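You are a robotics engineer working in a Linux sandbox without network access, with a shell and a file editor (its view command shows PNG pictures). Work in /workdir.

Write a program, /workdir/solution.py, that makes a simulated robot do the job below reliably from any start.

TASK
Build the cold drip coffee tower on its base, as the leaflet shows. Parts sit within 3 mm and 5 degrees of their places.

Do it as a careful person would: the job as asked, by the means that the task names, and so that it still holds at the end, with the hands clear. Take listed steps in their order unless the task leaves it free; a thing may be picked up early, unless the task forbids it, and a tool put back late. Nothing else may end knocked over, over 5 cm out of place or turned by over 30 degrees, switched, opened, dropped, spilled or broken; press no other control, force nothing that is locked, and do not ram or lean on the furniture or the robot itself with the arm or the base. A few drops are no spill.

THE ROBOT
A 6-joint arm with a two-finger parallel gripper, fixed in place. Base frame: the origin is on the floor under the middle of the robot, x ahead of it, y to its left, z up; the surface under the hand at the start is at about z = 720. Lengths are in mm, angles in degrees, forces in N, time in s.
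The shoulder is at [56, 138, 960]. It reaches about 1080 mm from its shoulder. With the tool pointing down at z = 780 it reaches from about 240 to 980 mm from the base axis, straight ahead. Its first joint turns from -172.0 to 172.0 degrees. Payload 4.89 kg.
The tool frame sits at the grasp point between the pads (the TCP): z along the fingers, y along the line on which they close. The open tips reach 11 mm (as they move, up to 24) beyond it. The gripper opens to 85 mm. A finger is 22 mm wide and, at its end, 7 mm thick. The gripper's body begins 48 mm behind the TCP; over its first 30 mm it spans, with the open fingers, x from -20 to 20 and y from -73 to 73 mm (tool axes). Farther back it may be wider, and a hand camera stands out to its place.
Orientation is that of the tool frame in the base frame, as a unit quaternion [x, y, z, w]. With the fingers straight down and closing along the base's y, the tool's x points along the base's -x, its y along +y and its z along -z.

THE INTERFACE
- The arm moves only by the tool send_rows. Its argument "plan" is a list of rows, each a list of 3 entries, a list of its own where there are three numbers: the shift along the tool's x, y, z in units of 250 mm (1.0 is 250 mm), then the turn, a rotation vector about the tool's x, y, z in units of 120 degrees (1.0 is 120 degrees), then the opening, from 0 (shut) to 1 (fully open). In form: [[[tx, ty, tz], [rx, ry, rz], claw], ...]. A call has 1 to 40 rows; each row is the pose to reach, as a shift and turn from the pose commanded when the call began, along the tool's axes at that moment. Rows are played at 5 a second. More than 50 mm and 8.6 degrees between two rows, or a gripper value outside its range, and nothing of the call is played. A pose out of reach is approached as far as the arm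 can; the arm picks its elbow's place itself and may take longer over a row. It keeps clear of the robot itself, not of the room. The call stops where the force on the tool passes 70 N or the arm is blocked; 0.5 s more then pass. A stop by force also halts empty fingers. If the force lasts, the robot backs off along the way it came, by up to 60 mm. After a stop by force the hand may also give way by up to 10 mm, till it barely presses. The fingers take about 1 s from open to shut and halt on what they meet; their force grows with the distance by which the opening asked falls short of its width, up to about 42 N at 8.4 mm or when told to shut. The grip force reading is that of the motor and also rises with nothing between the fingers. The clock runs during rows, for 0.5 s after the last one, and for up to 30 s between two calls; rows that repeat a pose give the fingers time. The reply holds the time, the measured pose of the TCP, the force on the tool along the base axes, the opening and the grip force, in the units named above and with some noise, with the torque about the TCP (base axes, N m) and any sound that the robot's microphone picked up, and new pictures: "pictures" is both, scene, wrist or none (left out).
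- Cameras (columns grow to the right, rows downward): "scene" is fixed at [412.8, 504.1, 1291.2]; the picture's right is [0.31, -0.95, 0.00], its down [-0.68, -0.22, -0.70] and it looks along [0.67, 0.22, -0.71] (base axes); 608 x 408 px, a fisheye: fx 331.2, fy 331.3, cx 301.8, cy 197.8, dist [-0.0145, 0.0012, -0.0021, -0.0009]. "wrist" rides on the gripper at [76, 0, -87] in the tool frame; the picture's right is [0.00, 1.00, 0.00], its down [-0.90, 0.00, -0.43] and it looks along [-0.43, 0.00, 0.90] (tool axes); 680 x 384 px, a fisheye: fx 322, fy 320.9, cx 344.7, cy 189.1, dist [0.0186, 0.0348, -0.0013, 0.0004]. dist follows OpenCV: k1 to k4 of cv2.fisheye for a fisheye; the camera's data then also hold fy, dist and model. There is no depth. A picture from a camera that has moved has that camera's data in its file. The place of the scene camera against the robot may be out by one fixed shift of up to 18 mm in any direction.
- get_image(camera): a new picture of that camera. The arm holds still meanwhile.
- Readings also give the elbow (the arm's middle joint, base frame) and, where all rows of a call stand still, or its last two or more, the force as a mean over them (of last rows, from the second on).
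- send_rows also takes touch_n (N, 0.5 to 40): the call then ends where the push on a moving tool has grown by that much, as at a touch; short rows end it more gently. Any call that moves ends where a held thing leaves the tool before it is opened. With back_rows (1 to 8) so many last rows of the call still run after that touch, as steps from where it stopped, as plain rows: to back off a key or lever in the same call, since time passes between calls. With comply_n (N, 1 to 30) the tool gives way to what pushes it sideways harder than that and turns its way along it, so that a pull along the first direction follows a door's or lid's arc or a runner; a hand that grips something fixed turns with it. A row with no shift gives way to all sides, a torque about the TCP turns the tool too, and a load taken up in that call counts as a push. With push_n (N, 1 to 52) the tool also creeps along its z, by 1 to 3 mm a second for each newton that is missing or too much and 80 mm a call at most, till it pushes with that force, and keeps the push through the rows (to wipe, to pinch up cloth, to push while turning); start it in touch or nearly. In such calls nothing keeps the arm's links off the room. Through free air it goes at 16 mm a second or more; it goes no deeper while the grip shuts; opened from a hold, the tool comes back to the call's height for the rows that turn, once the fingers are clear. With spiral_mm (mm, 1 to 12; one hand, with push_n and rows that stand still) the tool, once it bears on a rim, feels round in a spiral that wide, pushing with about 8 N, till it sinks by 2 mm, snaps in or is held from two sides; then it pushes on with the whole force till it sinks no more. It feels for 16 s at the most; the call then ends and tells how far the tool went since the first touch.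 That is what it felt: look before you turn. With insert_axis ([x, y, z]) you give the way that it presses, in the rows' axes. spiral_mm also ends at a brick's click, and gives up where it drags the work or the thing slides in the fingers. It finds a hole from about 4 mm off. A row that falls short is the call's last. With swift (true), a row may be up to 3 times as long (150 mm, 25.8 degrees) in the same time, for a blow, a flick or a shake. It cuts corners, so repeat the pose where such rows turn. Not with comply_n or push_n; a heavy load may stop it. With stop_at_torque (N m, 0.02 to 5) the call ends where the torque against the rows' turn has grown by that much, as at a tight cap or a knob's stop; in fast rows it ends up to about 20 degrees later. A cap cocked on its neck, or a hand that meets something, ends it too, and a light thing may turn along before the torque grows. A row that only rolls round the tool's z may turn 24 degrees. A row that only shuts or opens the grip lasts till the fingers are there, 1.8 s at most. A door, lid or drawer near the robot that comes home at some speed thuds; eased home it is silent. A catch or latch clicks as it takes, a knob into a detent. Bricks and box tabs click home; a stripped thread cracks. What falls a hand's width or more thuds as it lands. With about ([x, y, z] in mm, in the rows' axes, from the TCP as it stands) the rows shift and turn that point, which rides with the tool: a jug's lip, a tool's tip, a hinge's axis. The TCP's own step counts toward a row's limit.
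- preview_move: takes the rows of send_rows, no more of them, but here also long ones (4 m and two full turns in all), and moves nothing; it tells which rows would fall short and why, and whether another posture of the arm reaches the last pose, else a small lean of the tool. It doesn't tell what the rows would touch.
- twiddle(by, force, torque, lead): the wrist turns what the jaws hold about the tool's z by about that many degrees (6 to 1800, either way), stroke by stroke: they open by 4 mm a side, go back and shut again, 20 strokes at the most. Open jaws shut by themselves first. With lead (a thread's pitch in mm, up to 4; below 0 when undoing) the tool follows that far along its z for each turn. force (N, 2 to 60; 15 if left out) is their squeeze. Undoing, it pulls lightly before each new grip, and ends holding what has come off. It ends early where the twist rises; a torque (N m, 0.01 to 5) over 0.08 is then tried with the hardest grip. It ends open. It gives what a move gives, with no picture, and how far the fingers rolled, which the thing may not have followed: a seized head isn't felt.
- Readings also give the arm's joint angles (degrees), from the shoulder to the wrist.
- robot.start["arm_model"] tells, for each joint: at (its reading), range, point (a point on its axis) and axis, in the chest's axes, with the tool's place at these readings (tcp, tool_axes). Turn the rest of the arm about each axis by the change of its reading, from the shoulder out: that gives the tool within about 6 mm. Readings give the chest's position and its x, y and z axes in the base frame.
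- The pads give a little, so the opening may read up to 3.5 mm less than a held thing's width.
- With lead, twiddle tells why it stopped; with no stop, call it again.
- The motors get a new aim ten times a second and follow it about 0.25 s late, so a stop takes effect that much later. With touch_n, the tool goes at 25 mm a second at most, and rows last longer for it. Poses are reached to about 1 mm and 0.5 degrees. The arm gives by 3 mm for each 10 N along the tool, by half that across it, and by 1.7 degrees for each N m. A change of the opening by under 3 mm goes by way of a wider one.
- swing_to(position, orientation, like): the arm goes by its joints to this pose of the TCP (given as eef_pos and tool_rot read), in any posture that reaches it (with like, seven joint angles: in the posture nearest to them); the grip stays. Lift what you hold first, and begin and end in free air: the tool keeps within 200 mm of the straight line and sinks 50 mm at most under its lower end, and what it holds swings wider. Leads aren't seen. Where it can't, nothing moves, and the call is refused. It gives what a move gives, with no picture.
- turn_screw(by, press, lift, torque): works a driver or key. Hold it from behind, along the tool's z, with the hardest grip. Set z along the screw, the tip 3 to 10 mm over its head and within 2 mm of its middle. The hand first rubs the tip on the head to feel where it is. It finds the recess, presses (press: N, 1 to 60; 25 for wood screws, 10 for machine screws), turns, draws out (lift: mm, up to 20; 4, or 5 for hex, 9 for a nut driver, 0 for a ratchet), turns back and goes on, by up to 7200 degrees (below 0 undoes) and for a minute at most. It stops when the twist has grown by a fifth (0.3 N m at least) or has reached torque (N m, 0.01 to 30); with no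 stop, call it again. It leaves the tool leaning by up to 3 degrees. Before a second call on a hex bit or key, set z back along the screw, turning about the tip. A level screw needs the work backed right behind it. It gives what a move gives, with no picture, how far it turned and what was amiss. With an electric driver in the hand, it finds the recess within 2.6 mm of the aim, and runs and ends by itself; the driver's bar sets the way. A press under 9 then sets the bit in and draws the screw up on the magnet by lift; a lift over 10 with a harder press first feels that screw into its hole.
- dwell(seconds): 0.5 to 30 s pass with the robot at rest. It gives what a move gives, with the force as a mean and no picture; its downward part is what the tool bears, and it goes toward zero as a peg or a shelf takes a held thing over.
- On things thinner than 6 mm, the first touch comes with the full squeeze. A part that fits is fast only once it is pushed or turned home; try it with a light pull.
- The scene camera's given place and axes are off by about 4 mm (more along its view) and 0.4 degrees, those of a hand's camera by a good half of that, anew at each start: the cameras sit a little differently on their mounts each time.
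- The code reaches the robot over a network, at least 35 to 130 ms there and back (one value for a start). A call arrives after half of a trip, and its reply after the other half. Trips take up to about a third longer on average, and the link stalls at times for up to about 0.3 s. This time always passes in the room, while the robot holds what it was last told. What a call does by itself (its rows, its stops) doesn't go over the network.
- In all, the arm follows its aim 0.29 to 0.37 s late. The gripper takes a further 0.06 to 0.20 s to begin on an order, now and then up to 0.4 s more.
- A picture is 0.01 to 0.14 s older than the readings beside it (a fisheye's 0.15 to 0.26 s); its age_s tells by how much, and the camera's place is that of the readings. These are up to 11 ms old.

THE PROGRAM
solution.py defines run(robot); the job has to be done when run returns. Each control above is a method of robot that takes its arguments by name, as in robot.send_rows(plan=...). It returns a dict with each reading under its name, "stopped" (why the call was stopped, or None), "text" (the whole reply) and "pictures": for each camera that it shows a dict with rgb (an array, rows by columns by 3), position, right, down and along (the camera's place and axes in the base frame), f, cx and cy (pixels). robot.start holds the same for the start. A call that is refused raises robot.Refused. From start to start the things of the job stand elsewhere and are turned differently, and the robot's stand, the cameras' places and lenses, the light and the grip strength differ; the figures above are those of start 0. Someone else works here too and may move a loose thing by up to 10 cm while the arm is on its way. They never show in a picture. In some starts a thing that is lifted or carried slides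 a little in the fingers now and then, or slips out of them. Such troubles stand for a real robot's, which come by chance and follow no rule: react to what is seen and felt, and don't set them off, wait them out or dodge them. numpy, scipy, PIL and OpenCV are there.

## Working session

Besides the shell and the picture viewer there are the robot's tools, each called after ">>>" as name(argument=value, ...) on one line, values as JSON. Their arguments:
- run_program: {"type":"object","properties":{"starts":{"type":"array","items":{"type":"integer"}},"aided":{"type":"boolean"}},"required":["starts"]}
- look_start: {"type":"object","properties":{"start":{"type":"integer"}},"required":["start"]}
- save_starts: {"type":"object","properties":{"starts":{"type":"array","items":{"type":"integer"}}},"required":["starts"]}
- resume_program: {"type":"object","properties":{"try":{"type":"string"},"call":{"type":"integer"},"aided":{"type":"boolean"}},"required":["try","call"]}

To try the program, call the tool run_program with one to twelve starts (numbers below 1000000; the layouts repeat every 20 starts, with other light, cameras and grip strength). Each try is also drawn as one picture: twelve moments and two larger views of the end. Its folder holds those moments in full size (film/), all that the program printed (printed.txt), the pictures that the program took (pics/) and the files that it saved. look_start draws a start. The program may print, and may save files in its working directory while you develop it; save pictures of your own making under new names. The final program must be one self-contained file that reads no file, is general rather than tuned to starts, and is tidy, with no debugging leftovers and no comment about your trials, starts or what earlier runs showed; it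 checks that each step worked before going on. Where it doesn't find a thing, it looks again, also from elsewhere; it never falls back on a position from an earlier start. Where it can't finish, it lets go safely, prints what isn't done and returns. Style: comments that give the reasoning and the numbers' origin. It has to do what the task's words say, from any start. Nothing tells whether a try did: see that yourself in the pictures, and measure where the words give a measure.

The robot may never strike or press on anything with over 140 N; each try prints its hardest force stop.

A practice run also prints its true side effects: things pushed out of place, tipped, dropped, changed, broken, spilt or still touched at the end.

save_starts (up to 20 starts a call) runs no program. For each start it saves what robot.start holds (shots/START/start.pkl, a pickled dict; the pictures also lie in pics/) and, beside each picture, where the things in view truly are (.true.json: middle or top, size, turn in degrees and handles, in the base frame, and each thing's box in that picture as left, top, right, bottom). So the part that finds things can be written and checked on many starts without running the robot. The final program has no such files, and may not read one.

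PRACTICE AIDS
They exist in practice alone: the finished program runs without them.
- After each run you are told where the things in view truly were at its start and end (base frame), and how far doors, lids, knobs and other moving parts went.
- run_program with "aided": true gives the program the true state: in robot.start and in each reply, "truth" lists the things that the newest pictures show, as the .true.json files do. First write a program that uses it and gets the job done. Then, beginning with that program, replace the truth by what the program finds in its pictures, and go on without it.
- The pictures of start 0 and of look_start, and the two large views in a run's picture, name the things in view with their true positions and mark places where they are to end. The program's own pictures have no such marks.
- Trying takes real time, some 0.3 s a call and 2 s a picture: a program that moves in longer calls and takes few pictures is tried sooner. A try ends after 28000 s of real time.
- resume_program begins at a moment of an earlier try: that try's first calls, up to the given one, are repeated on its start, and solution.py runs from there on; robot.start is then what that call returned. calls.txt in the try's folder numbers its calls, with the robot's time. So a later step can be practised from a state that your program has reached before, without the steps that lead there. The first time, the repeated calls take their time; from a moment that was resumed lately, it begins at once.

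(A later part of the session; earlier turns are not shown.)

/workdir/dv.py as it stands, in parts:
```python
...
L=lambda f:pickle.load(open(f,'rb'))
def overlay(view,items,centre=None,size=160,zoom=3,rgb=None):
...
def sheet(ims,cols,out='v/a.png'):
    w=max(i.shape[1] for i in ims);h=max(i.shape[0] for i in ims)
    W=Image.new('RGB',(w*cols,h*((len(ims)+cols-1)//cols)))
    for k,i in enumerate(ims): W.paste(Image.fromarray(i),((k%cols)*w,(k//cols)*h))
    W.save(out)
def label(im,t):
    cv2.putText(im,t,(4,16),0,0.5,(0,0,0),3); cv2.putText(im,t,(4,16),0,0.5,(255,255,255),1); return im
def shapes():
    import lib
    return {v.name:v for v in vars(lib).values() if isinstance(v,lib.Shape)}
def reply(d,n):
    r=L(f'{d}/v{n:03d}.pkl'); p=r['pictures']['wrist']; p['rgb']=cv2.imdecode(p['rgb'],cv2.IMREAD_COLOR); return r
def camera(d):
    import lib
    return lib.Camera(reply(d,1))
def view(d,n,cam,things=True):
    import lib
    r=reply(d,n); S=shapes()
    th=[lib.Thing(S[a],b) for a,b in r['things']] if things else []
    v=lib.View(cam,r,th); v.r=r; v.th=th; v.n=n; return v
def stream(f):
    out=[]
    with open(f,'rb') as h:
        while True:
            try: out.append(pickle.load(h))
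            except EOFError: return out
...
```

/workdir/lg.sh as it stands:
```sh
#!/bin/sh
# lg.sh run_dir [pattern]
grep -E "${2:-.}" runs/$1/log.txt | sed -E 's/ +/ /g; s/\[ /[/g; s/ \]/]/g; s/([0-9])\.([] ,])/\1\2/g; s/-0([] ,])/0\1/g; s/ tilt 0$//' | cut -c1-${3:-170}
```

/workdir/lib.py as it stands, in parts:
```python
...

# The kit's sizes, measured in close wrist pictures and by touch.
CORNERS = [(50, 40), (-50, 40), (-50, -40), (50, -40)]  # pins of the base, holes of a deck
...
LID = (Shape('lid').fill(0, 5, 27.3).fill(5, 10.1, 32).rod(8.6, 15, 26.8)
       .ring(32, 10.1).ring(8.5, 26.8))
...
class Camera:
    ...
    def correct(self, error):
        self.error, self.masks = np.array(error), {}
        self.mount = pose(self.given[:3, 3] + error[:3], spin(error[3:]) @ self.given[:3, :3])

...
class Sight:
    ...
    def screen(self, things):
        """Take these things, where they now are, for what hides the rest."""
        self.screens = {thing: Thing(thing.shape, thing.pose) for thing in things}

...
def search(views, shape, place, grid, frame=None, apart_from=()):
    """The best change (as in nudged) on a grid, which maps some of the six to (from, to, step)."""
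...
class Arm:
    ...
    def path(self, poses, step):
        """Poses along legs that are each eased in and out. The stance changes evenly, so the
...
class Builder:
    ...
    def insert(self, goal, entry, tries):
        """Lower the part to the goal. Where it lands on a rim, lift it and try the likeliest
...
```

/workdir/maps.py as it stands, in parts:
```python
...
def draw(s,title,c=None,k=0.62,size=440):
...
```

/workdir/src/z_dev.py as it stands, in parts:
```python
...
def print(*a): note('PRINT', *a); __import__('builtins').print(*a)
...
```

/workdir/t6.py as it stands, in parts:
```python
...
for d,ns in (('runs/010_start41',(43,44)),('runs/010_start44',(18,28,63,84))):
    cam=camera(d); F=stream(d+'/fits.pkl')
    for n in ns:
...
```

>>> run_program(starts=[60,61,62,63,64,65,66,67], aided=true)

```text
start 60: the program ran to its end; ended at 875 s after 444 calls; force stops 0; side effects: none; picture: runs/013_start60/film.png
truly, at the start (base frame, mm): tower base middle [628.0, 375.0, 737.0], turned -37.0 degrees; pale post middle [415.0, 553.0, 786.0], turned -53.0 degrees; pale post middle [488.0, 544.0, 786.0], turned -53.0 degrees; pale post middle [498.0, 617.0, 786.0], turned -53.0 degrees; pale post middle [571.0, 607.0, 786.0], turned -53.0 degrees; holed deck middle [678.0, 532.0, 737.0], turned -44.0 degrees; dark post middle [447.0, 512.0, 786.0], turned -53.0 degrees; dark post middle [457.0, 585.0, 786.0], turned -53.0 degrees; dark post middle [529.0, 575.0, 786.0], turned -53.0 degrees; dark post middle [539.0, 648.0, 786.0], turned -53.0 degrees; holed deck middle [790.0, 423.0, 737.0], turned -44.0 degrees; catch glass middle [859.0, 235.0, 753.0], turned -143.0 degrees; cork ring middle [732.0, 255.0, 727.0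], turned -16.0 degrees; coffee chamber middle [423.0, 340.0, 758.0], turned 53.0 degrees; drip spreader middle [562.0, 492.0, 740.0], turned 39.0 degrees; water reservoir middle [652.0, 153.0, 757.0], turned 75.0 degrees
truly, at the end (base frame, mm): tower base middle [628.0, 375.0, 737.0], turned -37.0 degrees; pale post middle [612.0, 437.0, 797.0], turned -105.0 degrees; pale post middle [564.0, 373.0, 797.0], turned -105.0 degrees; holed deck middle [629.0, 374.0, 834.0], turned -37.0 degrees; dark post middle [644.0, 313.0, 895.0], turned -75.0 degrees; dark post middle [565.0, 373.0, 895.0], turned -60.0 degrees; dark post middle [612.0, 437.0, 895.0], turned -61.0 degrees; holed deck middle [628.0, 375.0, 944.0], turned -37.0 degrees; catch glass middle [628.0, 375.0, 767.0], turned -129.0 degrees; coffee chamber middle [629.0, 374.0, 863.0], turned 38.0 degrees; drip spreader middle [629.0, 375.0, 894.0], turned 54.0 degrees; water reservoir middle [628.0, 376.0, 974.0], turned 90.0 degrees; drip valve middle [628.0, 377.0, 966.0], turned 4.0 degrees; walnut lid middle [629.0, 377.0, 1019.0], turned 85.0 degrees; shelf rest middle [734.0, 477.0, 726.0], turned -44.0 degrees
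The tower is built.

start 61: the program ran to its end; ended at 1027 s after 507 calls; force stops 0; side effects: none; picture: runs/013_start61/film.png
truly, at the start (base frame, mm): tower base middle [541.0, 278.0, 737.0], turned -42.0 degrees; pale post middle [275.0, 303.0, 786.0], turned -50.0 degrees; pale post middle [348.0, 296.0, 786.0], turned -50.0 degrees; pale post middle [355.0, 369.0, 786.0], turned -50.0 degrees; pale post middle [429.0, 362.0, 786.0], turned -50.0 degrees; holed deck middle [617.0, 416.0, 737.0], turned -45.0 degrees; dark post middle [308.0, 263.0, 786.0], turned -50.0 degrees; dark post middle [315.0, 336.0, 786.0], turned -50.0 degrees; dark post middle [388.0, 329.0, 786.0], turned -50.0 degrees; dark post middle [395.0, 402.0, 786.0], turned -50.0 degrees; holed deck middle [727.0, 305.0, 737.0], turned -45.0 degrees; catch glass middle [552.0, 91.0, 753.0], turned 47.0 degrees; cork ring middle [658.0, 45.0, 727.0], turned 125.0 degrees; coffee chamber middle [489.0, 141.0, 758.0], turned 24.0 degrees; drip spreader middle [294.0, 412.0, 740.0], turned 144.0 degrees; water reservoir middle [623.0, 178.0, 757.0], turned 128.0 degrees
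truly, at the end (base frame, mm): tower base middle [541.0, 278.0, 737.0], turned -42.0 degrees; pale post middle [531.0, 342.0, 797.0], turned -30.0 degrees; pale post middle [477.0, 283.0, 797.0], turned -30.0 degrees; holed deck middle [541.0, 279.0, 834.0], turned -43.0 degrees; dark post middle [476.0, 283.0, 895.0], turned -60.0 degrees; dark post middle [551.0, 215.0, 896.0], turned -75.0 degrees; dark post middle [531.0, 342.0, 895.0], turned -60.0 degrees; holed deck middle [541.0, 278.0, 944.0], turned -43.0 degrees; coffee chamber middle [542.0, 280.0, 863.0], turned 39.0 degrees; water reservoir middle [542.0, 278.0, 974.0], turned 37.0 degrees; drip valve middle [541.0, 278.0, 967.0], turned -86.0 degrees; walnut lid middle [541.0, 278.0, 1020.0], turned -103.0 degrees; shelf rest middle [672.0, 360.0, 726.0], turned -45.0 degrees; peg board middle [371.0, 350.0, 736.0], turned -50.0 degrees
valve: it is not where it was; trying again
The tower is built.

start 62: the program ran to its end; ended at 961 s after 487 calls; force stops 0; side effects: none; picture: runs/013_start62/film.png
truly, at the start (base frame, mm): tower base middle [532.0, 341.0, 737.0], turned -63.0 degrees; pale post middle [317.0, 450.0, 786.0], turned -46.0 degrees; pale post middle [390.0, 449.0, 786.0], turned -46.0 degrees; pale post middle [392.0, 523.0, 786.0], turned -46.0 degrees; pale post middle [465.0, 521.0, 786.0], turned -46.0 degrees; holed deck middle [617.0, 486.0, 737.0], turned -45.0 degrees; dark post middle [353.0, 413.0, 786.0], turned -46.0 degrees; dark post middle [354.0, 486.0, 786.0], turned -46.0 degrees; dark post middle [428.0, 485.0, 786.0], turned -46.0 degrees; dark post middle [429.0, 559.0, 786.0], turned -46.0 degrees; holed deck middle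 [727.0, 376.0, 737.0], turned -45.0 degrees; catch glass middle [392.0, 279.0, 753.0], turned -171.0 degrees; cork ring middle [469.0, 182.0, 727.0], turned -128.0 degrees; coffee chamber middle [296.0, 205.0, 758.0], turned -100.0 degrees; drip spreader middle [583.0, 202.0, 740.0], turned 136.0 degrees; water reservoir middle [768.0, 224.0, 757.0], turned 51.0 degrees
truly, at the end (base frame, mm): tower base middle [532.0, 341.0, 737.0], turned -63.0 degrees; pale post middle [519.0, 279.0, 797.0], turned -120.0 degrees; pale post middle [474.0, 368.0, 797.0], turned -15.0 degrees; pale post middle [591.0, 315.0, 797.0], turned -30.0 degrees; holed deck middle [532.0, 342.0, 834.0], turned -64.0 degrees; dark post middle [474.0, 369.0, 895.0], turned -61.0 degrees; dark post middle [519.0, 279.0, 896.0], turned -76.0 degrees; dark post middle [546.0, 404.0, 895.0], turned -60.0 degrees; dark post middle [591.0, 315.0, 896.0], turned -75.0 degrees; holed deck middle [532.0, 341.0, 944.0], turned -64.0 degrees; catch glass middle [533.0, 341.0, 767.0], turned -155.0 degrees; coffee chamber middle [532.0, 341.0, 863.0], turned -86.0 degrees; drip spreader middle [531.0, 341.0, 894.0], turned 167.0 degrees; water reservoir middle [533.0, 341.0, 974.0], turned 81.0 degrees; drip valve middle [534.0, 341.0, 966.0], turned -116.0 degrees; walnut lid middle [534.0, 341.0, 1019.0], turned -155.0 degrees
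deck: it slipped out of the fingers; trying again
The tower is built.

start 63: the program ran to its end; ended at 965 s after 508 calls; force stops 0; side effects: none; picture: runs/013_start63/film.png
truly, at the start (base frame, mm): tower base middle [645.0, 252.0, 737.0], turned -38.0 degrees; pale post middle [436.0, 331.0, 786.0], turned -45.0 degrees; pale post middle [509.0, 331.0, 786.0], turned -45.0 degrees; pale post middle [509.0, 404.0, 786.0], turned -45.0 degrees; pale post middle [583.0, 404.0, 786.0], turned -45.0 degrees; holed deck middle [723.0, 380.0, 737.0], turned -45.0 degrees; dark post middle [472.0, 294.0, 786.0], turned -45.0 degrees; dark post middle [472.0, 368.0, 786.0], turned -45.0 degrees; dark post middle [546.0, 368.0, 786.0], turned -45.0 degrees; dark post middle [546.0, 441.0, 786.0], turned -45.0 degrees; holed deck middle [833.0, 270.0, 737.0], turned -45.0 degrees; catch glass middle [711.0, -74.0, 753.0], turned -163.0 degrees; cork ring middle [791.0, 166.0, 727.0], turned 136.0 degrees; coffee chamber middle [549.0, 135.0, 758.0], turned 122.0 degrees; drip spreader middle [426.0, 409.0, 740.0], turned 133.0 degrees; water reservoir middle [687.0, 102.0, 757.0], turned 137.0 degrees
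truly, at the end (base frame, mm): tower base middle [645.0, 252.0, 737.0], turned -38.0 degrees; pale post middle [630.0, 314.0, 797.0], turned -30.0 degrees; pale post middle [581.0, 251.0, 797.0], turned -30.0 degrees; pale post middle [709.0, 252.0, 797.0], turned -30.0 degrees; holed deck middle [644.0, 252.0, 834.0], turned 141.0 degrees; dark post middle [630.0, 314.0, 895.0], turned -45.0 degrees; dark post middle [659.0, 189.0, 895.0], turned -75.0 degrees; dark post middle [709.0, 252.0, 895.0], turned -60.0 degrees; dark post middle [581.0, 251.0, 895.0], turned -60.0 degrees; holed deck middle [645.0, 251.0, 944.0], turned -38.0 degrees; catch glass middle [646.0, 252.0, 767.0], turned -133.0 degrees; coffee chamber middle [645.0, 252.0, 863.0], turned 136.0 degrees; water reservoir middle [644.0, 252.0, 974.0], turned 167.0 degrees; drip valve middle [644.0, 252.0, 966.0], turned 65.0 degrees; walnut lid middle [644.0, 251.0, 1024.0], turned -156.0 degrees; shelf rest middle [778.0, 325.0, 726.0], turned -45.0 degrees
The tower is built.

start 64: the program ran to its end; ended at 845 s after 444 calls; force stops 0; side effects: none; picture: runs/013_start64/film.png
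truly, at the start (base frame, mm): tower base middle [558.0, 256.0, 737.0], turned -36.0 degrees; pale post middle [283.0, 430.0, 786.0], turned -42.0 degrees; pale post middle [356.0, 434.0, 786.0], turned -42.0 degrees; pale post middle [352.0, 508.0, 786.0], turned -42.0 degrees; pale post middle [425.0, 512.0, 786.0], turned -42.0 degrees; holed deck middle [571.0, 458.0, 737.0], turned -46.0 degrees; dark post middle [321.0, 395.0, 786.0], turned -42.0 degrees; dark post middle [317.0, 469.0, 786.0], turned -42.0 degrees; dark post middle [391.0, 473.0, 786.0], turned -42.0 degrees; dark post middle [387.0, 546.0, 786.0], turned -42.0 degrees; holed deck middle [679.0, 346.0, 737.0], turned -46.0 degrees; catch glass middle [421.0, 315.0, 753.0], turned -74.0 degrees; cork ring middle [663.0, 173.0, 727.0], turned -47.0 degrees; coffee chamber middle [587.0, 92.0, 758.0], turned -169.0 degrees; drip spreader middle [449.0, 420.0, 740.0], turned -42.0 degrees; water reservoir middle [772.0, 206.0, 757.0], turned 82.0 degrees
truly, at the end (base frame, mm): tower base middle [558.0, 256.0, 737.0], turned -36.0 degrees; pale post middle [542.0, 317.0, 797.0], turned -30.0 degrees; pale post middle [494.0, 253.0, 797.0], turned -30.0 degrees; pale post middle [623.0, 258.0, 797.0], turned -18.0 degrees; holed deck middle [558.0, 255.0, 834.0], turned 144.0 degrees; dark post middle [574.0, 194.0, 895.0], turned -75.0 degrees; dark post middle [494.0, 253.0, 895.0], turned -75.0 degrees; dark post middle [623.0, 257.0, 895.0], turned -74.0 degrees; dark post middle [541.0, 318.0, 895.0], turned -75.0 degrees; holed deck middle [558.0, 256.0, 944.0], turned 143.0 degrees; catch glass middle [559.0, 256.0, 767.0], turned -89.0 degrees; coffee chamber middle [558.0,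 255.0, 863.0], turned -154.0 degrees; drip spreader middle [559.0, 255.0, 894.0], turned -42.0 degrees; water reservoir middle [558.0, 256.0, 974.0], turned 96.0 degrees; drip valve middle [557.0, 255.0, 966.0], turned -131.0 degrees; walnut lid middle [558.0, 256.0, 1019.0], turned 161.0 degrees
The tower is built.

start 65: the program ran to its end; ended at 1121 s after 410 calls; force stops 0; side effects: none; picture: runs/013_start65/film.png
truly, at the start (base frame, mm): tower base middle [633.0, 156.0, 737.0], turned -39.0 degrees; pale post middle [400.0, 296.0, 786.0], turned -45.0 degrees; pale post middle [474.0, 296.0, 786.0], turned -45.0 degrees; pale post middle [474.0, 369.0, 786.0], turned -45.0 degrees; pale post middle [547.0, 369.0, 786.0], turned -45.0 degrees; holed deck middle [672.0, 348.0, 737.0], turned -51.0 degrees; dark post middle [437.0, 259.0, 786.0], turned -45.0 degrees; dark post middle [437.0, 332.0, 786.0], turned -45.0 degrees; dark post middle [511.0, 332.0, 786.0], turned -45.0 degrees; dark post middle [511.0, 406.0, 786.0], turned -45.0 degrees; holed deck middle [771.0, 227.0, 737.0], turned -51.0 degrees; catch glass middle [779.0, 43.0, 753.0], turned -97.0 degrees; cork ring middle [593.0, -19.0, 727.0], turned 114.0 degrees; coffee chamber middle [476.0, 193.0, 758.0], turned -42.0 degrees; drip spreader middle [499.0, 115.0, 740.0], turned 60.0 degrees; water reservoir middle [632.0, -112.0, 757.0], turned 113.0 degrees
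truly, at the end (base frame, mm): tower base middle [633.0, 156.0, 737.0], turned -39.0 degrees; pale post middle [619.0, 218.0, 797.0], turned -30.0 degrees; pale post middle [569.0, 156.0, 797.0], turned -45.0 degrees; pale post middle [698.0, 155.0, 797.0], turned -46.0 degrees; holed deck middle [634.0, 156.0, 834.0], turned -39.0 degrees; dark post middle [569.0, 156.0, 895.0], turned -61.0 degrees; dark post middle [647.0, 93.0, 895.0], turned -75.0 degrees; dark post middle [698.0, 156.0, 895.0], turned -75.0 degrees; dark post middle [619.0, 218.0, 895.0], turned -60.0 degrees; holed deck middle [634.0, 155.0, 944.0], turned 141.0 degrees; coffee chamber middle [634.0, 156.0, 863.0], turned -42.0 degrees; drip spreader middle [634.0, 156.0, 894.0], turned 60.0 degrees; water reservoir middle [634.0, 155.0, 974.0], turned 127.0 degrees; drip valve middle [483.0, 446.0, 729.0], turned -72.0 degrees; walnut lid middle [846.0, 117.0, 734.0], turned 169.0 degrees; shelf rest middle [722.0, 287.0, 726.0], turned -51.0 degrees
valve: the hand has no room to take it; trying again
valve: the hand has no room to take it; trying again
valve: the hand has no room to take it; trying again
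valve: the hand has no room to take it; trying again
valve: the hand has no room to take it; trying again
valve: the hand has no room to take it; trying again
valve: the hand has no room to take it; trying again
valve: the hand has no room to take it; trying again
valve: the hand has no room to take it; trying again
valve: the hand has no room to take it; trying again
valve: the hand has no room to take it; trying again
valve: the hand has no room to take it; trying again
Stopped: the valve could not be fitted. Not fitted: valve, lid.

start 66: the program ran to its end; ended at 906 s after 457 calls; force stops 0; side effects: none; picture: runs/013_start66/film.png
truly, at the start (base frame, mm): tower base middle [442.0, 223.0, 737.0], turned 44.0 degrees; pale post middle [318.0, 508.0, 786.0], turned -59.0 degrees; pale post middle [390.0, 490.0, 786.0], turned -59.0 degrees; pale post middle [408.0, 561.0, 786.0], turned -59.0 degrees; pale post middle [479.0, 543.0, 786.0], turned -59.0 degrees; holed deck middle [652.0, 522.0, 737.0], turned -45.0 degrees; dark post middle [345.0, 463.0, 786.0], turned -59.0 degrees; dark post middle [363.0, 534.0, 786.0], turned -59.0 degrees; dark post middle [434.0, 516.0, 786.0], turned -59.0 degrees; dark post middle [453.0, 587.0, 786.0], turned -59.0 degrees; holed deck middle [762.0, 412.0, 737.0], turned -45.0 degrees; catch glass middle [701.0, 291.0, 753.0], turned 93.0 degrees; cork ring middle [626.0, 191.0, 727.0], turned -17.0 degrees; coffee chamber middle [570.0, 113.0, 758.0], turned 49.0 degrees; drip spreader middle [581.0, 722.0, 740.0], turned 145.0 degrees; water reservoir middle [598.0, 351.0, 757.0], turned 0.0 degrees
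truly, at the end (base frame, mm): tower base middle [442.0, 223.0, 737.0], turned 44.0 degrees; pale post middle [451.0, 286.0, 797.0], turned -120.0 degrees; pale post middle [506.0, 228.0, 797.0], turned -120.0 degrees; pale post middle [378.0, 217.0, 797.0], turned -103.0 degrees; holed deck middle [442.0, 223.0, 834.0], turned -136.0 degrees; dark post middle [451.0, 287.0, 895.0], turned -90.0 degrees; dark post middle [434.0, 159.0, 895.0], turned -105.0 degrees; dark post middle [379.0, 217.0, 895.0], turned -87.0 degrees; dark post middle [506.0, 228.0, 895.0], turned -90.0 degrees; holed deck middle [442.0, 222.0, 944.0], turned -136.0 degrees; catch glass middle [443.0, 222.0, 767.0], turned 94.0 degrees; coffee chamber middle [442.0, 222.0, 863.0], turned 64.0 degrees; drip spreader middle [442.0, 223.0, 894.0], turned 116.0 degrees; water reservoir middle [443.0, 222.0, 974.0], turned 2.0 degrees; drip valve middle [443.0, 223.0, 966.0], turned 71.0 degrees; walnut lid middle [442.0, 222.0, 1019.0], turned 32.0 degrees
The tower is built.

start 67: the program ran to its end; ended at 1057 s after 531 calls; force stops 0; side effects: none; picture: runs/013_start67/film.png
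truly, at the start (base frame, mm): tower base middle [536.0, 287.0, 737.0], turned -41.0 degrees; pale post middle [220.0, 356.0, 786.0], turned -35.0 degrees; pale post middle [292.0, 369.0, 786.0], turned -35.0 degrees; pale post middle [279.0, 441.0, 786.0], turned -35.0 degrees; pale post middle [351.0, 454.0, 786.0], turned -35.0 degrees; holed deck middle [533.0, 489.0, 737.0], turned -44.0 degrees; dark post middle [263.0, 326.0, 786.0], turned -35.0 degrees; dark post middle [249.0, 399.0, 786.0], turned -35.0 degrees; dark post middle [322.0, 412.0, 786.0], turned -35.0 degrees; dark post middle [309.0, 484.0, 786.0], turned -35.0 degrees; holed deck middle [645.0, 380.0, 737.0], turned -44.0 degrees; catch glass middle [701.0, 62.0, 753.0], turned -17.0 degrees; cork ring middle [741.0, 279.0, 727.0], turned -152.0 degrees; coffee chamber middle [463.0, 134.0, 758.0], turned -2.0 degrees; drip spreader middle [338.0, 197.0, 740.0], turned 132.0 degrees; water reservoir middle [634.0, 140.0, 757.0], turned 30.0 degrees
truly, at the end (base frame, mm): tower base middle [536.0, 288.0, 737.0], turned -41.0 degrees; pale post middle [472.0, 290.0, 797.0], turned -30.0 degrees; pale post middle [525.0, 351.0, 797.0], turned -30.0 degrees; holed deck middle [537.0, 288.0, 834.0], turned 139.0 degrees; dark post middle [472.0, 291.0, 895.0], turned -60.0 degrees; dark post middle [548.0, 224.0, 895.0], turned -60.0 degrees; dark post middle [525.0, 351.0, 895.0], turned -45.0 degrees; holed deck middle [536.0, 287.0, 944.0], turned 139.0 degrees; catch glass middle [536.0, 288.0, 767.0], turned -2.0 degrees; coffee chamber middle [537.0, 289.0, 863.0], turned 13.0 degrees; drip spreader middle [538.0, 289.0, 894.0], turned 133.0 degrees; water reservoir middle [535.0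, 287.0, 974.0], turned 45.0 degrees; drip valve middle [536.0, 287.0, 966.0], turned 116.0 degrees; walnut lid middle [536.0, 287.0, 1019.0], turned -6.0 degrees; shelf rest middle [589.0, 435.0, 726.0], turned -44.0 degrees; tower leaflet middle [751.0, 510.0, 853.0], turned -45.0 degrees
The tower is built.
```

```bash
cd /workdir; for s in 63 61 60; do echo == $s; ./lg.sh 013_start$s . 150 | awk '/STEP 16/{f=1} f'; done; echo == 65; ./lg.sh 013_start65 . 150 | awk '/STEP 15/{f=1} f' | head -12; ./lg.sh 013_start65 'found valve|pump'; echo == 62; ./lg.sh 013_start62 . 150 | grep -B12 -A14 'slipped' | head -36; python3 maps.py 2>&1 | tail -1; cat maps.py
```

```text
== 63
[454 v109] STEP 16 lid t 893.10
[454 v109] take lid [788.6 41.3 720] yaw,pitch [0 0] open 34 room 18.35
[457 v110] spot lid 0.62 [788.4 41.7 720] tilt 0.00 
[459 v111] fit lid 1 0.76 moved [-0.2 -0.2 0] [0 0 0] 
[459 v111] fit lid 2 0.72 moved [0 0.1 0] [0 0 0] 
[462 v111] grip 17.60 30.80 miss [-0.2 -1.1 0.9] F [-0.5, -0.6, 0.5]
[463 v111] put 19.23 [15 0]
[466 v112] hold 0.45 [0.2 0.1 0.1 0.2 0.1 0] w 17.60 
[466 v112] fit reservoir 1 0.59 moved [0.4 -0.3 0] [0 0 0] ERR [0.5 0.1 -1]
[469 v113] hold 0.62 [1 0 0.3 -0.2 -2.1 0] w 17.60 
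[471 v113] down 3 [0 0] short 5.90 at [0.5 -0.3] F [0.1, -0.6, -0.6] True
[472 v113] down 8 [0 0] short 4.90 at [0.3 -0.3] F [-0.1, 0.1, -0.5] True
[475 v113] down 3 [-0.4 0.4] short 4.90 at [0 -0.1] F [0.7, -0.5, -0.1] True
[476 v113] down 8 [-0.4 0.4] short 4.60 at [0.1 -0.2] F [0.3, 0.6, 0.3] True
[479 v113] down 3 [-0.8 0.8] short 4.10 at [-0.8 1.1] F [1.3, -0.3, -0.5] True
[480 v113] down 8 [-0.8 0.8] short 3.60 at [-0.7 0.8] F [0.0, 0.9, 1.5] True
[482 v113] put 19.45 [15 2]
[485 v114] follow lid k0.50 m0.55 [0.2 -0.1 -0.8 0.1 -7.4 0] kept [-0.5 0 0.1 -0.2 -1.6 0]
[485 v114] hold 0.50 [-0.5 0 0.1 -0.2 -1.6 0] w 17.40 
[485 v114] fit reservoir 1 0.56 moved [0.3 0.1 0] [0 0 0] ERR [0.8 -0.8 -1]
[488 v115] follow lid k0.59 m0.64 [0.7 -0.2 -1 -0.3 -6.7 0] kept [-0.1 0 0.2 0 -2.1 0]
[488 v115] hold 0.59 [-0.1 0 0.2 0 -2.1 0] w 17.40 
[490 v115] down 3 [0 0] short 4.01 at [0.2 0] F [0.2, 0.4, 0.7] True
[491 v115] down 8 [0 0] short 3.91 at [0.6 -0.1] F [-1.4, 0.3, 1.4] True
[494 v115] down 3 [-0.8 0] short 3.91 at [-0.4 0] F [-0.3, -0.5, -0.3] True
[495 v115] down 8 [-0.8 0] short 3.71 at [-0.2 -0.2] F [0.6, 0.6, 3.0] True
[498 v115] down 3 [-0.4 1.2] short 5.11 at [-0.8 2] F [0.3, 0.2, 0.0] True
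[499 v115] down 8 [-0.4 1.2] short 4.41 at [-0.6 1.9] F [-0.5, -0.5, -0.9] True
[502 v115] down 3 [-1.2 -0.4] short 4.81 at [-1.5 0.1] F [-0.5, 0.2, -0.7] True
[503 v115] down 8 [-1.2 -0.4] short 2.21 at [-0.4 0.1] F [0.6, -0.1, 0.6] True
[507 v116] fit lid 1 0.58 moved [-0.7 0.1 0] [0 0 0] 
[507 v116] PRINT The tower is built.
[508 v116] END cpu 286.78
== 61
[485 v118] STEP 16 lid t 994.10
[485 v118] take lid [780.6 179.7 720] yaw,pitch [0 0] open 34 room 18.36
[488 v119] spot lid 0.72 [781.2 179.5 720] tilt 0.00 
[490 v120] fit lid 1 0.77 moved [-0.4 0.2 0] [0 0 0] 
[490 v120] fit lid 2 0.78 moved [0 -0.1 0] [0 0 0] 
[493 v120] grip 18.10 39.40 miss [0 0.9 0.1] F [-0.2, -0.1, 0.3]
[494 v120] put 18.47 [15 0]
[497 v121] follow lid k0.55 m0.59 [1.3 0.1 0.5 0.1 -2.4 0] kept [0 -0.1 0.1 -0.2 0.3 0]
[497 v121] hold 0.55 [0 -0.1 0.1 -0.2 0.3 0] w 18.10 
[497 v121] fit reservoir 1 0.72 moved [-0.5 0.2 0] [0 0 0] ERR [-0.6 0.3 -1]
[500 v122] hold 0.59 [0.2 0.1 0 0.3 -0.4 0] w 18.10 
[502 v122] down 3 [0 0] short -0.04 at [-0.4 -0.6] F [-0.1, 0.9, -0.9] True
[506 v123] fit lid 1 0.66 moved [-0.7 -0.8 0] [0 0 0] 
[506 v123] PRINT The tower is built.
[507 v123] END cpu 318.20
== 60
[422 v102] STEP 16 lid t 838.70
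[422 v102] take lid [479.2 247 720] yaw,pitch [15 0] open 34 room 18.38
[425 v103] spot lid 0.74 [479 246.9 720] tilt 0.00 
[427 v104] fit lid 1 0.75 moved [-0.1 0.1 0] [0 0 0] 
[427 v104] fit lid 2 0.79 moved [0 0 0] [0 0 0] 
[430 v104] grip 18.30 38.90 miss [-0.4 -0.2 -0.2] F [-0.6, -0.7, 0.6]
[431 v104] put 18.20 [15 0]
[434 v105] follow lid k0.53 m0.59 [1.4 -0.1 -0.6 -0.1 -1.4 0] kept [-0.1 0.1 0.1 -0.2 -0.2 0]
[434 v105] hold 0.53 [-0.1 0.1 0.1 -0.2 -0.2 0] w 18.30 
[434 v105] fit reservoir 1 0.70 moved [-0.1 0.1 0] [0 0 0] ERR [0 0.7 -1]
[437 v106] hold 0.59 [0.1 0.1 0 0.2 -0.1 0] w 18.30 
[439 v106] down 3 [0 0] short 0.02 at [0.7 0.4] F [-1.0, 0.7, 0.9] True
[443 v107] fit lid 1 0.65 moved [0.1 -0.3 0] [0 0 0] 
[443 v107] PRINT The tower is built.
[444 v107] END cpu 246.08
== 65
[397 v94] STEP 15 valve t 745.80
[397 v94] PRINT valve: the hand has no room to take it; trying again
[397 v94] SETBACK valve the hand has no room to take it
[398 v94] PRINT valve: the hand has no room to take it; trying again
[398 v94] SETBACK valve the hand has no room to take it
[399 v94] PRINT valve: the hand has no room to take it; trying again
[399 v94] SETBACK valve the hand has no room to take it
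[400 v94] PRINT valve: the hand has no room to take it; trying again
[400 v94] SETBACK valve the hand has no room to take it
[401 v94] PRINT valve: the hand has no room to take it; trying again
[401 v94] SETBACK valve the hand has no room to take it
[402 v94] PRINT valve: the hand has no room to take it; trying again
[58 v16] found valve 0.46 [462.9 280] 
[58 v16] pump 0.64 [-139.1 -82.1]
[58 v16] pump 0.62 [-138.9 87.6]
[58 v16] pump 0.59 [-139.7 2.2]
== 62
[181 v46] hold 0.76 [-0.1 0.2 0.1 0.4 0.4 0] w 16.80 ERR [0.5 0.7 -0.2] tilt 1
[181 v46] fit base 1 0.74 moved [-0.1 0.1 0] [0 0 -0.1] ERR [0.4 0.4 0.5]
[184 v47] hold 0.70 [-0.2 0 0 -0.1 0 0] w 16.80 ERR [0.8 0.5 0.2]
[186 v47] down 3 [0 0] short -0.15 at [0.6 0.5] F [-0.2, -0.8, 0.7] True
[190 v48] fit pale post 1 0.72 moved [0 0.3 0] [-0.1 0.1 0] ERR [-0.2 0.2 0]
[190 v48] STEP 6 deck t 398.10
[190 v48] take deck [616.6 486.4 732] yaw,pitch [-45 0] open 55 room 5.53
[193 v49] spot deck 0.80 [616.7 486.9 732] tilt 0.00 ERR [-0.3 0.9 0]
[195 v50] fit deck 1 0.81 moved [0.2 -0.6 0] [0 0 0] ERR [-0.1 0.3 0]
[195 v50] fit deck 2 0.84 moved [-0.1 0.2 0] [0 0 0] ERR [-0.2 0.6 0]
[198 v50] grip 37.70 32.00 miss [-0.5 0 0.6] F [-0.4, 0.2, 0.2]
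[199 v50] STOP stopped in row 7: the held thing left the tool; the commanded pose is now the measured one
[199 v50] PRINT deck: it slipped out of the fingers; trying again
[199 v50] SETBACK deck it slipped out of the fingers
[213 v54] spot deck 0.88 [618.2 485.2 732] tilt 0.00 ERR [0.2 0.2 0]
[213 v54] take deck [618.2 485.2 732] yaw,pitch [-39.5 0] open 47 room 7.48
[216 v55] spot deck 0.83 [618.3 485 732] tilt 0.00 ERR [0.3 0 0]
[218 v56] fit deck 1 0.81 moved [0 0 0] [0 0 0] ERR [0.4 0 0]
[218 v56] fit deck 2 0.85 moved [0 0 0] [0 0 0] ERR [0.3 0 0]
[221 v56] grip 38.00 31.90 miss [0.4 -0.4 0.3] F [0.1, 0.8, 0.3]
[222 v56] put 18.48 [-63.5 0]
[225 v57] hold 0.78 [0 -0.1 0 0.2 0 -0.2] w 38.00 ERR [0.5 -0.1 0.2]
[225 v57] fit pale post 1 0.68 moved [0.3 0 0] [0 0 0] ERR [0 -0.1 0]
[225 v57] fit pale post 1 0.75 moved [-0.1 0.1 0] [0.1 0 0] ERR [0.5 0.3 0]
[225 v57] fit pale post 1 0.68 moved [0 -0.1 0] [0 0 0] ERR [0.1 0.6 0]
[225 v57] fit pale post 1 0.54 moved [-0.3 -0.1 0] [-0.1 0.1 0] ERR [-0.4 0.3 0]
[228 v58] hold 0.73 [-0.1 0 0 0.1 0.1 0.1] w 38.00 ERR [0.1 0.2 -0.1]
[230 v58] down 3 [0 0] short 0.24 at [-0.6 -0.8] F [0.0, 0.0, 0.5] True
ValueError: max() iterable argument is empty
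from lib import *
from dv import *
S=shapes(); ims=[]
def draw(s,title,c=None,k=0.62,size=440):
    im=np.full((size,size,3),255,np.uint8)
    if c is None: c=s['built'][0][1][:2,3]+(0,20)
    P=lambda p:np.round(np.c_[size/2+k*(p[:,0]-c[0]),size/2-k*(p[:,1]-c[1])]).astype(np.int32)
    for n,p in s['fixtures']+s['built']+s['loose']:
        sh=S[n]; H=apply(p,sh.hull()).reshape(len(sh.solids),-1,3)
        col=(255,0,0) if n=='valve' else (0,0,255) if sh.clear else (0,140,0) if n=='valve socket' else (0,0,0)
        for h in H: cv2.polylines(im,[cv2.convexHull(P(h))],True,col,1,cv2.LINE_AA)
        if sh in LOOSE and n!='valve': cv2.putText(im,n.split()[-1][:3],tuple(P(p[None,:2,3])[0]+(-10,4)),0,.35,(200,0,200),1)
    cv2.line(im,tuple(P(np.array([[56,138]]))[0]),tuple(P(np.array([[56,138]])*.5+c*.5)[0]),(150,150,150),2)
    return label(im,title)
if __name__=='__main__':
    for d in sys.argv[1:]: ims.append(draw(L(d+'/state00.pkl'),d[5:]+' base %s'%L(d+'/state00.pkl')['built'][0][1][:2,3].round()))
    sheet(ims,4)
```

```bash
cd /workdir && cat > t20.py <<'E'
from dv import *
import lib; from lib import *
ims=[]
for d,n in [('013_start63',112),('013_start63',113),('013_start63',114),('013_start63',115),('013_start63',116),('013_start60',105),('013_start60',106),('013_start60',107)]:
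    d='runs/'+d; cam=camera(d); cam.correct(reply(d,n)['error']); v=view(d,n,cam); v.screen([])
    F=[(shapes()[b],c,[]) for a,b,c,t in stream(d+'/fits.pkl') if a==n and b=='lid']
    ims.append(label(overlay(v,F,size=170,zoom=2.6),f'{d[-2:]} {n}'))
sheet(ims,3)
E
python3 t20.py; cp v/a.png v/b.png; python3 - <<'E'
import sys; sys.path.insert(0,'/workdir')
from maps import *
d='runs/013_start65'
a=draw(L(d+'/state15.pkl'),'65 step 15',c=np.array([520,260]),k=1.3,size=600)
b=reply(d,15)['pictures']['wrist']['rgb']
sheet([a,b],2)
E
grep -c . runs/013_start65/log.txt; ./lg.sh 013_start65 . | tail -30 | grep -v 'no room'
```

```text
242
[392 v93] down 3 [0 0] short 1.62 at [0.2 -0.4] F [0.2, 1.2, 0.5] True
[393 v93] down 8 [0 0] short 1.52 at [0.2 -0.4] F [-0.3, 1.3, 0.1] True
[397 v94] fit reservoir 1 0.57 moved [0.6 -0.5 0] [0 0 0] ERR [0.6 -0.3 -1]
[397 v94] STEP 15 valve t 745.80
[409 v94] PRINT Stopped: the valve could not be fitted. Not fitted: valve, lid.
[410 v94] END cpu 851.88
```

View /workdir/v/b.png

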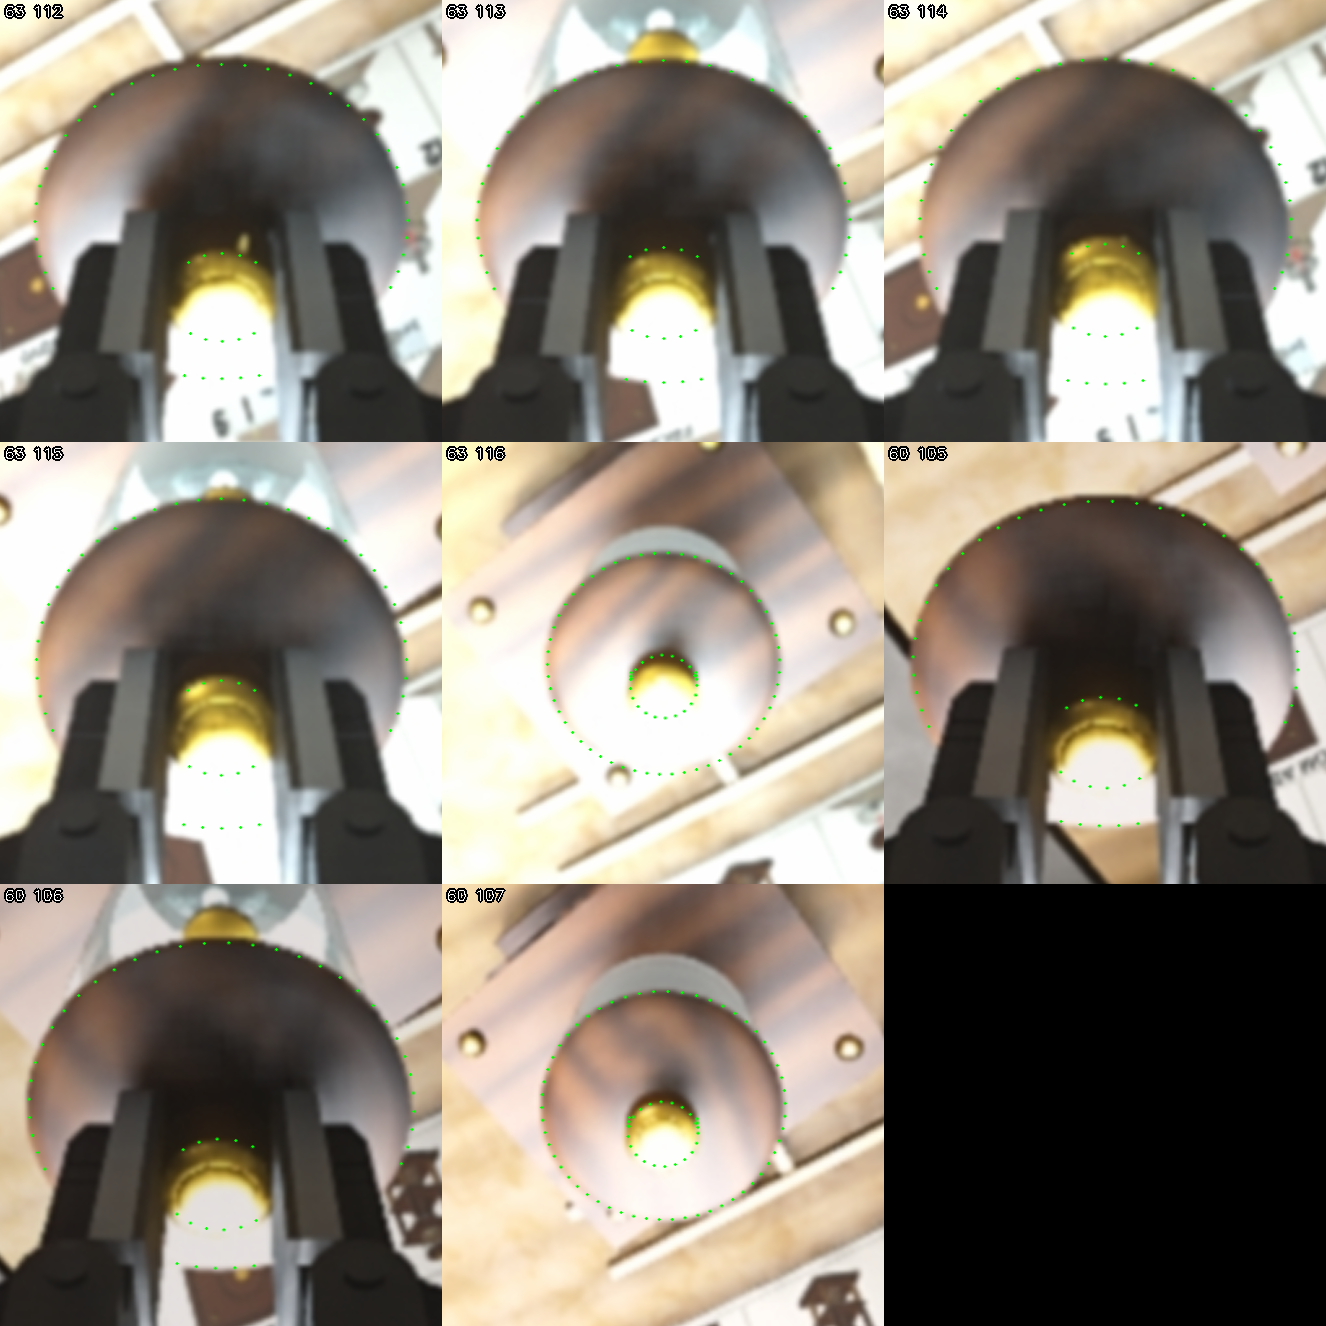

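View /workdir/v/a.png

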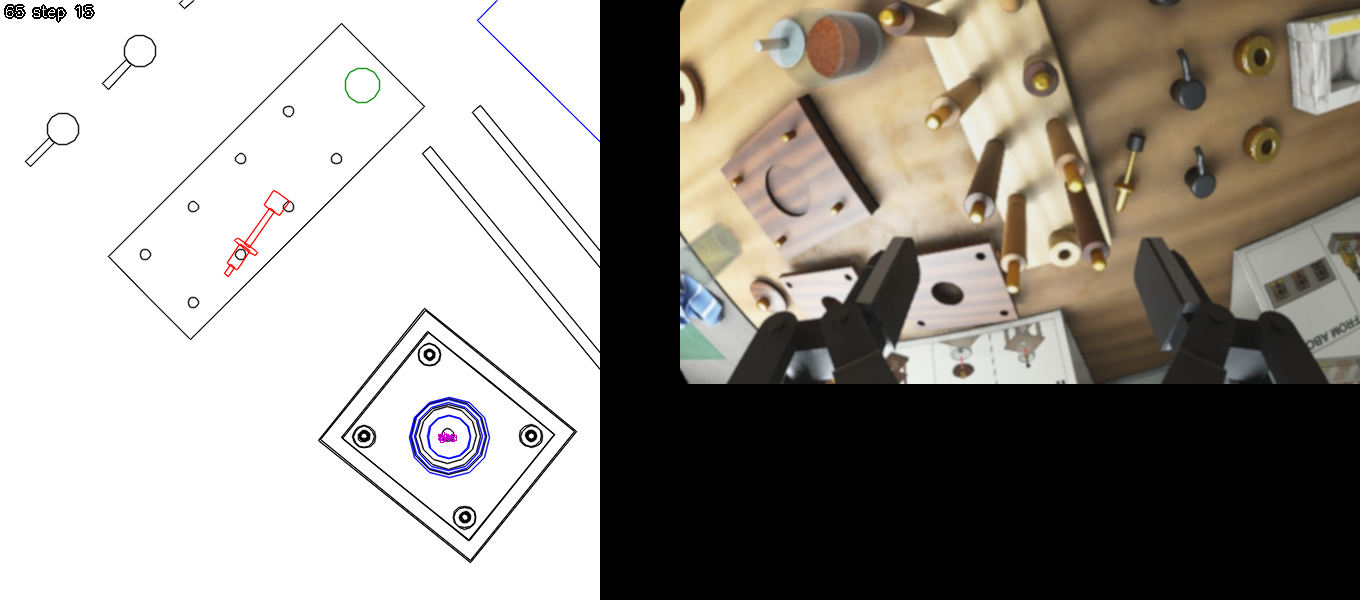

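```bash
cd /workdir && cat > stats.py <<'E'
import re,sys,glob,numpy as np
from collections import defaultdict
np.set_printoptions(suppress=True,precision=2,linewidth=200)
num=r'-?\d+\.?\d*'
D=defaultdict(lambda:defaultdict(list))
for d in [x for a in sys.argv[1:] for x in sorted(glob.glob(f'runs/{a}*'))]:
    name=None; seq=[]
    def flush():
        global seq
        if seq:
            S=D[seq[0][0]]; S['n'].append(sum(f==3 for _,f,_ in seq)); S['last'].append(seq[-1][2])
            S['by8'].append(seq[-1][1]==8 and seq[-2][2]>3); S['rim']+=[s for _,f,s in seq[:-1] if s>3]
        seq=[]
    for l in open(d+'/log.txt'):
        m=re.search(r'STEP (\d+) (.*) t ',l)
        if m: flush(); name=m[2]+('2' if m[1]=='13' else '')
        if '] take ' in l: flush()
        m=re.search(rf'down (\d) .* short ({num})',l)
        if m: seq.append((name,int(m[1]),float(m[2])))
        m=re.search(rf'\] hold ({num}) \[(.*?)\]',l)
        if m: D[name]['hs'].append(float(m[1])); D[name]['hd'].append([float(x) for x in m[2].split()])
        m=re.search(r'\] hold .*ERR \[(.*?)\]',l)
        if m: D[name]['he'].append([float(x) for x in m[1].split()])
    flush()
for k,S in D.items():
    if S['n']: print(f"{k:15s} tries {np.bincount(S['n'])[1:]} by8 {sum(S['by8'])} last {np.mean(S['last']):.2f}±{np.std(S['last']):.2f} max {max(S['last']):.1f} rim {np.median(S['rim']) if S['rim'] else 0:.1f} hold min {min(S['hs']):.2f} mean d {np.mean(S['hd'],0)} rms {np.std(S['hd'],0)}", 'err',np.mean(S['he'],0) if S['he'] else '')
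E
python3 stats.py 013; cat dimfit.py | head -50
cat > t21.py <<'E'
from dv import *
import lib; from lib import *
ims=[]
for d,n in [('013_start60',104),('013_start61',120),('013_start64',None),('013_start66',None),('013_start62',None),('013_start67',None)]:
    d='runs/'+d; F=[(a,c,t) for a,b,c,t in stream(d+'/fits.pkl') if b=='lid']
    n,p,_=F[1]
    cam=camera(d); cam.correct(reply(d,n)['error']); v=view(d,n,cam); v.screen([])
    ims.append(label(overlay(v,[(LID,p,[])],size=150,zoom=3,rgb=v.r['pictures']['wrist']['rgb']),f'{d[-2:]} {n}'))
sheet(ims,3)
E
python3 t21.py
```

```text
catch glass     tries [8] by8 0 last 0.50±0.20 max 0.7 rim 0.0 hold min 0.57 mean d [0.06 0.03 0.23 0.04 0.03 0.  ] rms [0.18 0.08 1.52 0.13 0.14 0.  ] err [ 0.06 -0.01  0.37]
cork ring       tries [5 3] by8 1 last 0.48±0.69 max 1.1 rim 6.2 hold min 0.69 mean d [-0.02 -0.01 -0.08 -0.07  0.13  0.  ] rms [0.11 0.07 0.07 0.12 0.28 0.  ] err [ 0.07 -0.03  0.15]
pale post       tries [32] by8 6 last -0.21±0.25 max 0.1 rim 11.2 hold min 0.62 mean d [-0.2   0.04  0.06  0.01  0.11  0.  ] rms [0.2  0.08 0.12 0.19 0.22 0.  ] err [ 0.49  0.16 -0.23]
deck            tries [7 1] by8 0 last 0.15±0.10 max 0.2 rim 24.1 hold min 0.71 mean d [-0.16 -0.12 -0.03  0.04  0.03  0.12] rms [0.29 0.13 0.14 0.11 0.07 0.4 ] err [0.12 0.22 0.27]
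coffee chamber  tries [8] by8 0 last 0.29±0.15 max 0.4 rim 0.0 hold min 0.41 mean d [-0.01  0.04 -0.03  0.   -0.04  0.  ] rms [0.14 0.06 0.11 0.13 0.15 0.  ] err [0.29 0.22 0.29]
drip spreader   tries [8] by8 0 last 0.45±0.33 max 1.3 rim 0.0 hold min 0.34 mean d [-0.11  0.06  0.13  0.08  0.54  0.  ] rms [0.33 0.09 1.08 0.09 0.29 0.  ] err [ 0.24  0.46 -0.32]
dark post       tries [32] by8 0 last -0.05±0.28 max 0.8 rim 0.0 hold min 0.60 mean d [-0.09  0.03  0.09 -0.02  0.05  0.  ] rms [0.18 0.06 0.1  0.16 0.16 0.  ] err [ 0.44  0.19 -0.12]
deck2           tries [8] by8 0 last 0.22±0.16 max 0.5 rim 0.0 hold min 0.66 mean d [-0.09 -0.06 -0.02 -0.06  0.02 -0.12] rms [0.25 0.12 0.15 0.11 0.14 0.33] err [ 0.11 -0.12  0.19]
reservoir       tries [8] by8 0 last 1.38±0.19 max 1.6 rim 0.0 hold min 0.46 mean d [ 0.06  0.06 -0.09  0.01  0.04  0.  ] rms [0.21 0.09 0.14 0.1  0.2  0.  ] err [-0.01  0.07  0.43]
valve           tries [19] by8 1 last 0.29±0.63 max 1.6 rim 17.8 hold min 0.48 mean d [ 0.06  0.03  0.24 -0.01  0.25  0.  ] rms [0.27 0.12 0.7  0.26 2.78 0.  ] err 
lid             tries [5 1 0 0 0 0 1] by8 1 last 0.18±0.85 max 2.2 rim 4.6 hold min 0.45 mean d [ 0.09  0.04  0.08  0.01 -0.36  0.  ] rms [0.29 0.08 0.09 0.17 0.79 0.  ] err 
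# fit radius/height of each edge element of standing loose parts over all views in which they stand still
from lib import *
from dv import *
from scipy.optimize import least_squares
S=shapes(); names=sys.argv[2].split(','); data={n:[] for n in names}
def elements(shape,P,T):
    cs=np.array([(0,0)]+(CORNERS if shape in(BASE,DECK) else []),float)
    c=cs[np.linalg.norm(P[:,None,:2]-cs,axis=-1).argmin(1)]; d=P[:,:2]-c; r=np.linalg.norm(d,axis=1); out=d/r[:,None]; keys=[]
    for i in range(len(P)):
        if shape in(BASE,DECK) and (abs(P[i,0])>62 or abs(P[i,1])>52):
            k=int(abs(T[i,0])>.5); keys.append(('side',k,P[i,2])); out[i]=0; out[i,k]=np.sign(P[i,k])
        elif T[i,2]>.5: keys.append(('wall',round(r[i],2),0))
        else: keys.append(('ring',round(r[i],2),P[i,2]))
    return keys,out
for d in sorted(glob.glob(sys.argv[1])):
    cam=camera(d); cam.correct(L(d+'/err.pkl') if glob.glob(d+'/err.pkl') else reply(d,14)['error'])
    N=len(glob.glob(d+'/v*.pkl'))
    if N<20: continue
    V=[view(d,n,cam) for n in range(1,N+1)]
    for v in V[:13]: v.screens=V[13].screens; v.th=V[13].th
    for t in V[13].th:
        if t.shape.name not in data: continue
        vs=[]
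        for v in V:
            o=own(v,t.shape.name,t.pose)[0]
            if np.linalg.norm(o.pose[:3,3]-t.pose[:3,3])>5: break
            if t.shape is BASE and v.n>17: break
            if np.linalg.norm(v.eye[:3,3]-t.pose[:3,3])<330 and len(v.edges(t.shape,t.pose,[o])[0])>25: vs.append((v,o))
        ap=[o for v,o in vs]; vs=[v for v,o in vs]
        p=t.pose.copy()
        if t.shape is DECK: p[2,3]=732
        p=refine(vs,t.shape,p,(2,2,0,0,0,2*(t.shape in(BASE,DECK,VALVE))),pose(p[:3,3]),apart_from=ap)
        if agreement(vs,t.shape,[p],ap)[0]>.35: data[t.shape.name].append((vs,p,ap))
for n,inst in data.items():
    sh=S[n]; keys={}; g=np.zeros(60); X=np.zeros((len(inst),6)); free=[0,1,5] if sh in (BASE,DECK) else [0,1,3,4] if 'post' in n else [0,1,2,3,4,5] if sh is VALVE else [0,1]
    for reach in(2.5,2,1.5,1.5):
        obs=[]
        for i,(vs,p,ap) in enumerate(inst):
            q=nudged(p,X[i],pose(p[:3,3]))
            for v in vs:
                P,T=sh.edges(apply(inverse(q),v.eye[:3,3])); ok=v.sees(apply(q,P),ap); P,T=P[ok],T[ok]
                if len(P)<5: continue
                ks,out=elements(sh,P,T); idx=np.array([keys.setdefault(k,len(keys)) for k in ks])
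                W=P+np.c_[out*g[2*idx][:,None],g[2*idx+1]]
                px=v.project(apply(q,W)); nr=unit(v.project(apply(q,W+.1*T))-px)[:,::-1]*(1,-1)
                off,ok=edge_pixels(v,px,nr,reach); obs.append((i,v,P[ok],out[ok],idx[ok],(px+off[:,None]*nr)[ok],nr[ok],idx))
        K=2*len(keys)
        def res(x):
            g=x[:K]; Y=np.zeros((len(inst),6)); Y[:,free]=x[K:].reshape(len(inst),-1); Q=[nudged(p,y,pose(p[:3,3])) for (_,p,_),y in zip(inst,Y)]
            return np.concatenate([((v.project(apply(Q[i],P+np.c_[out*g[2*idx][:,None],g[2*idx+1]]))-px)*nr).sum(1) for i,v,P,out,idx,px,nr,_ in obs]+[.1*x])
```

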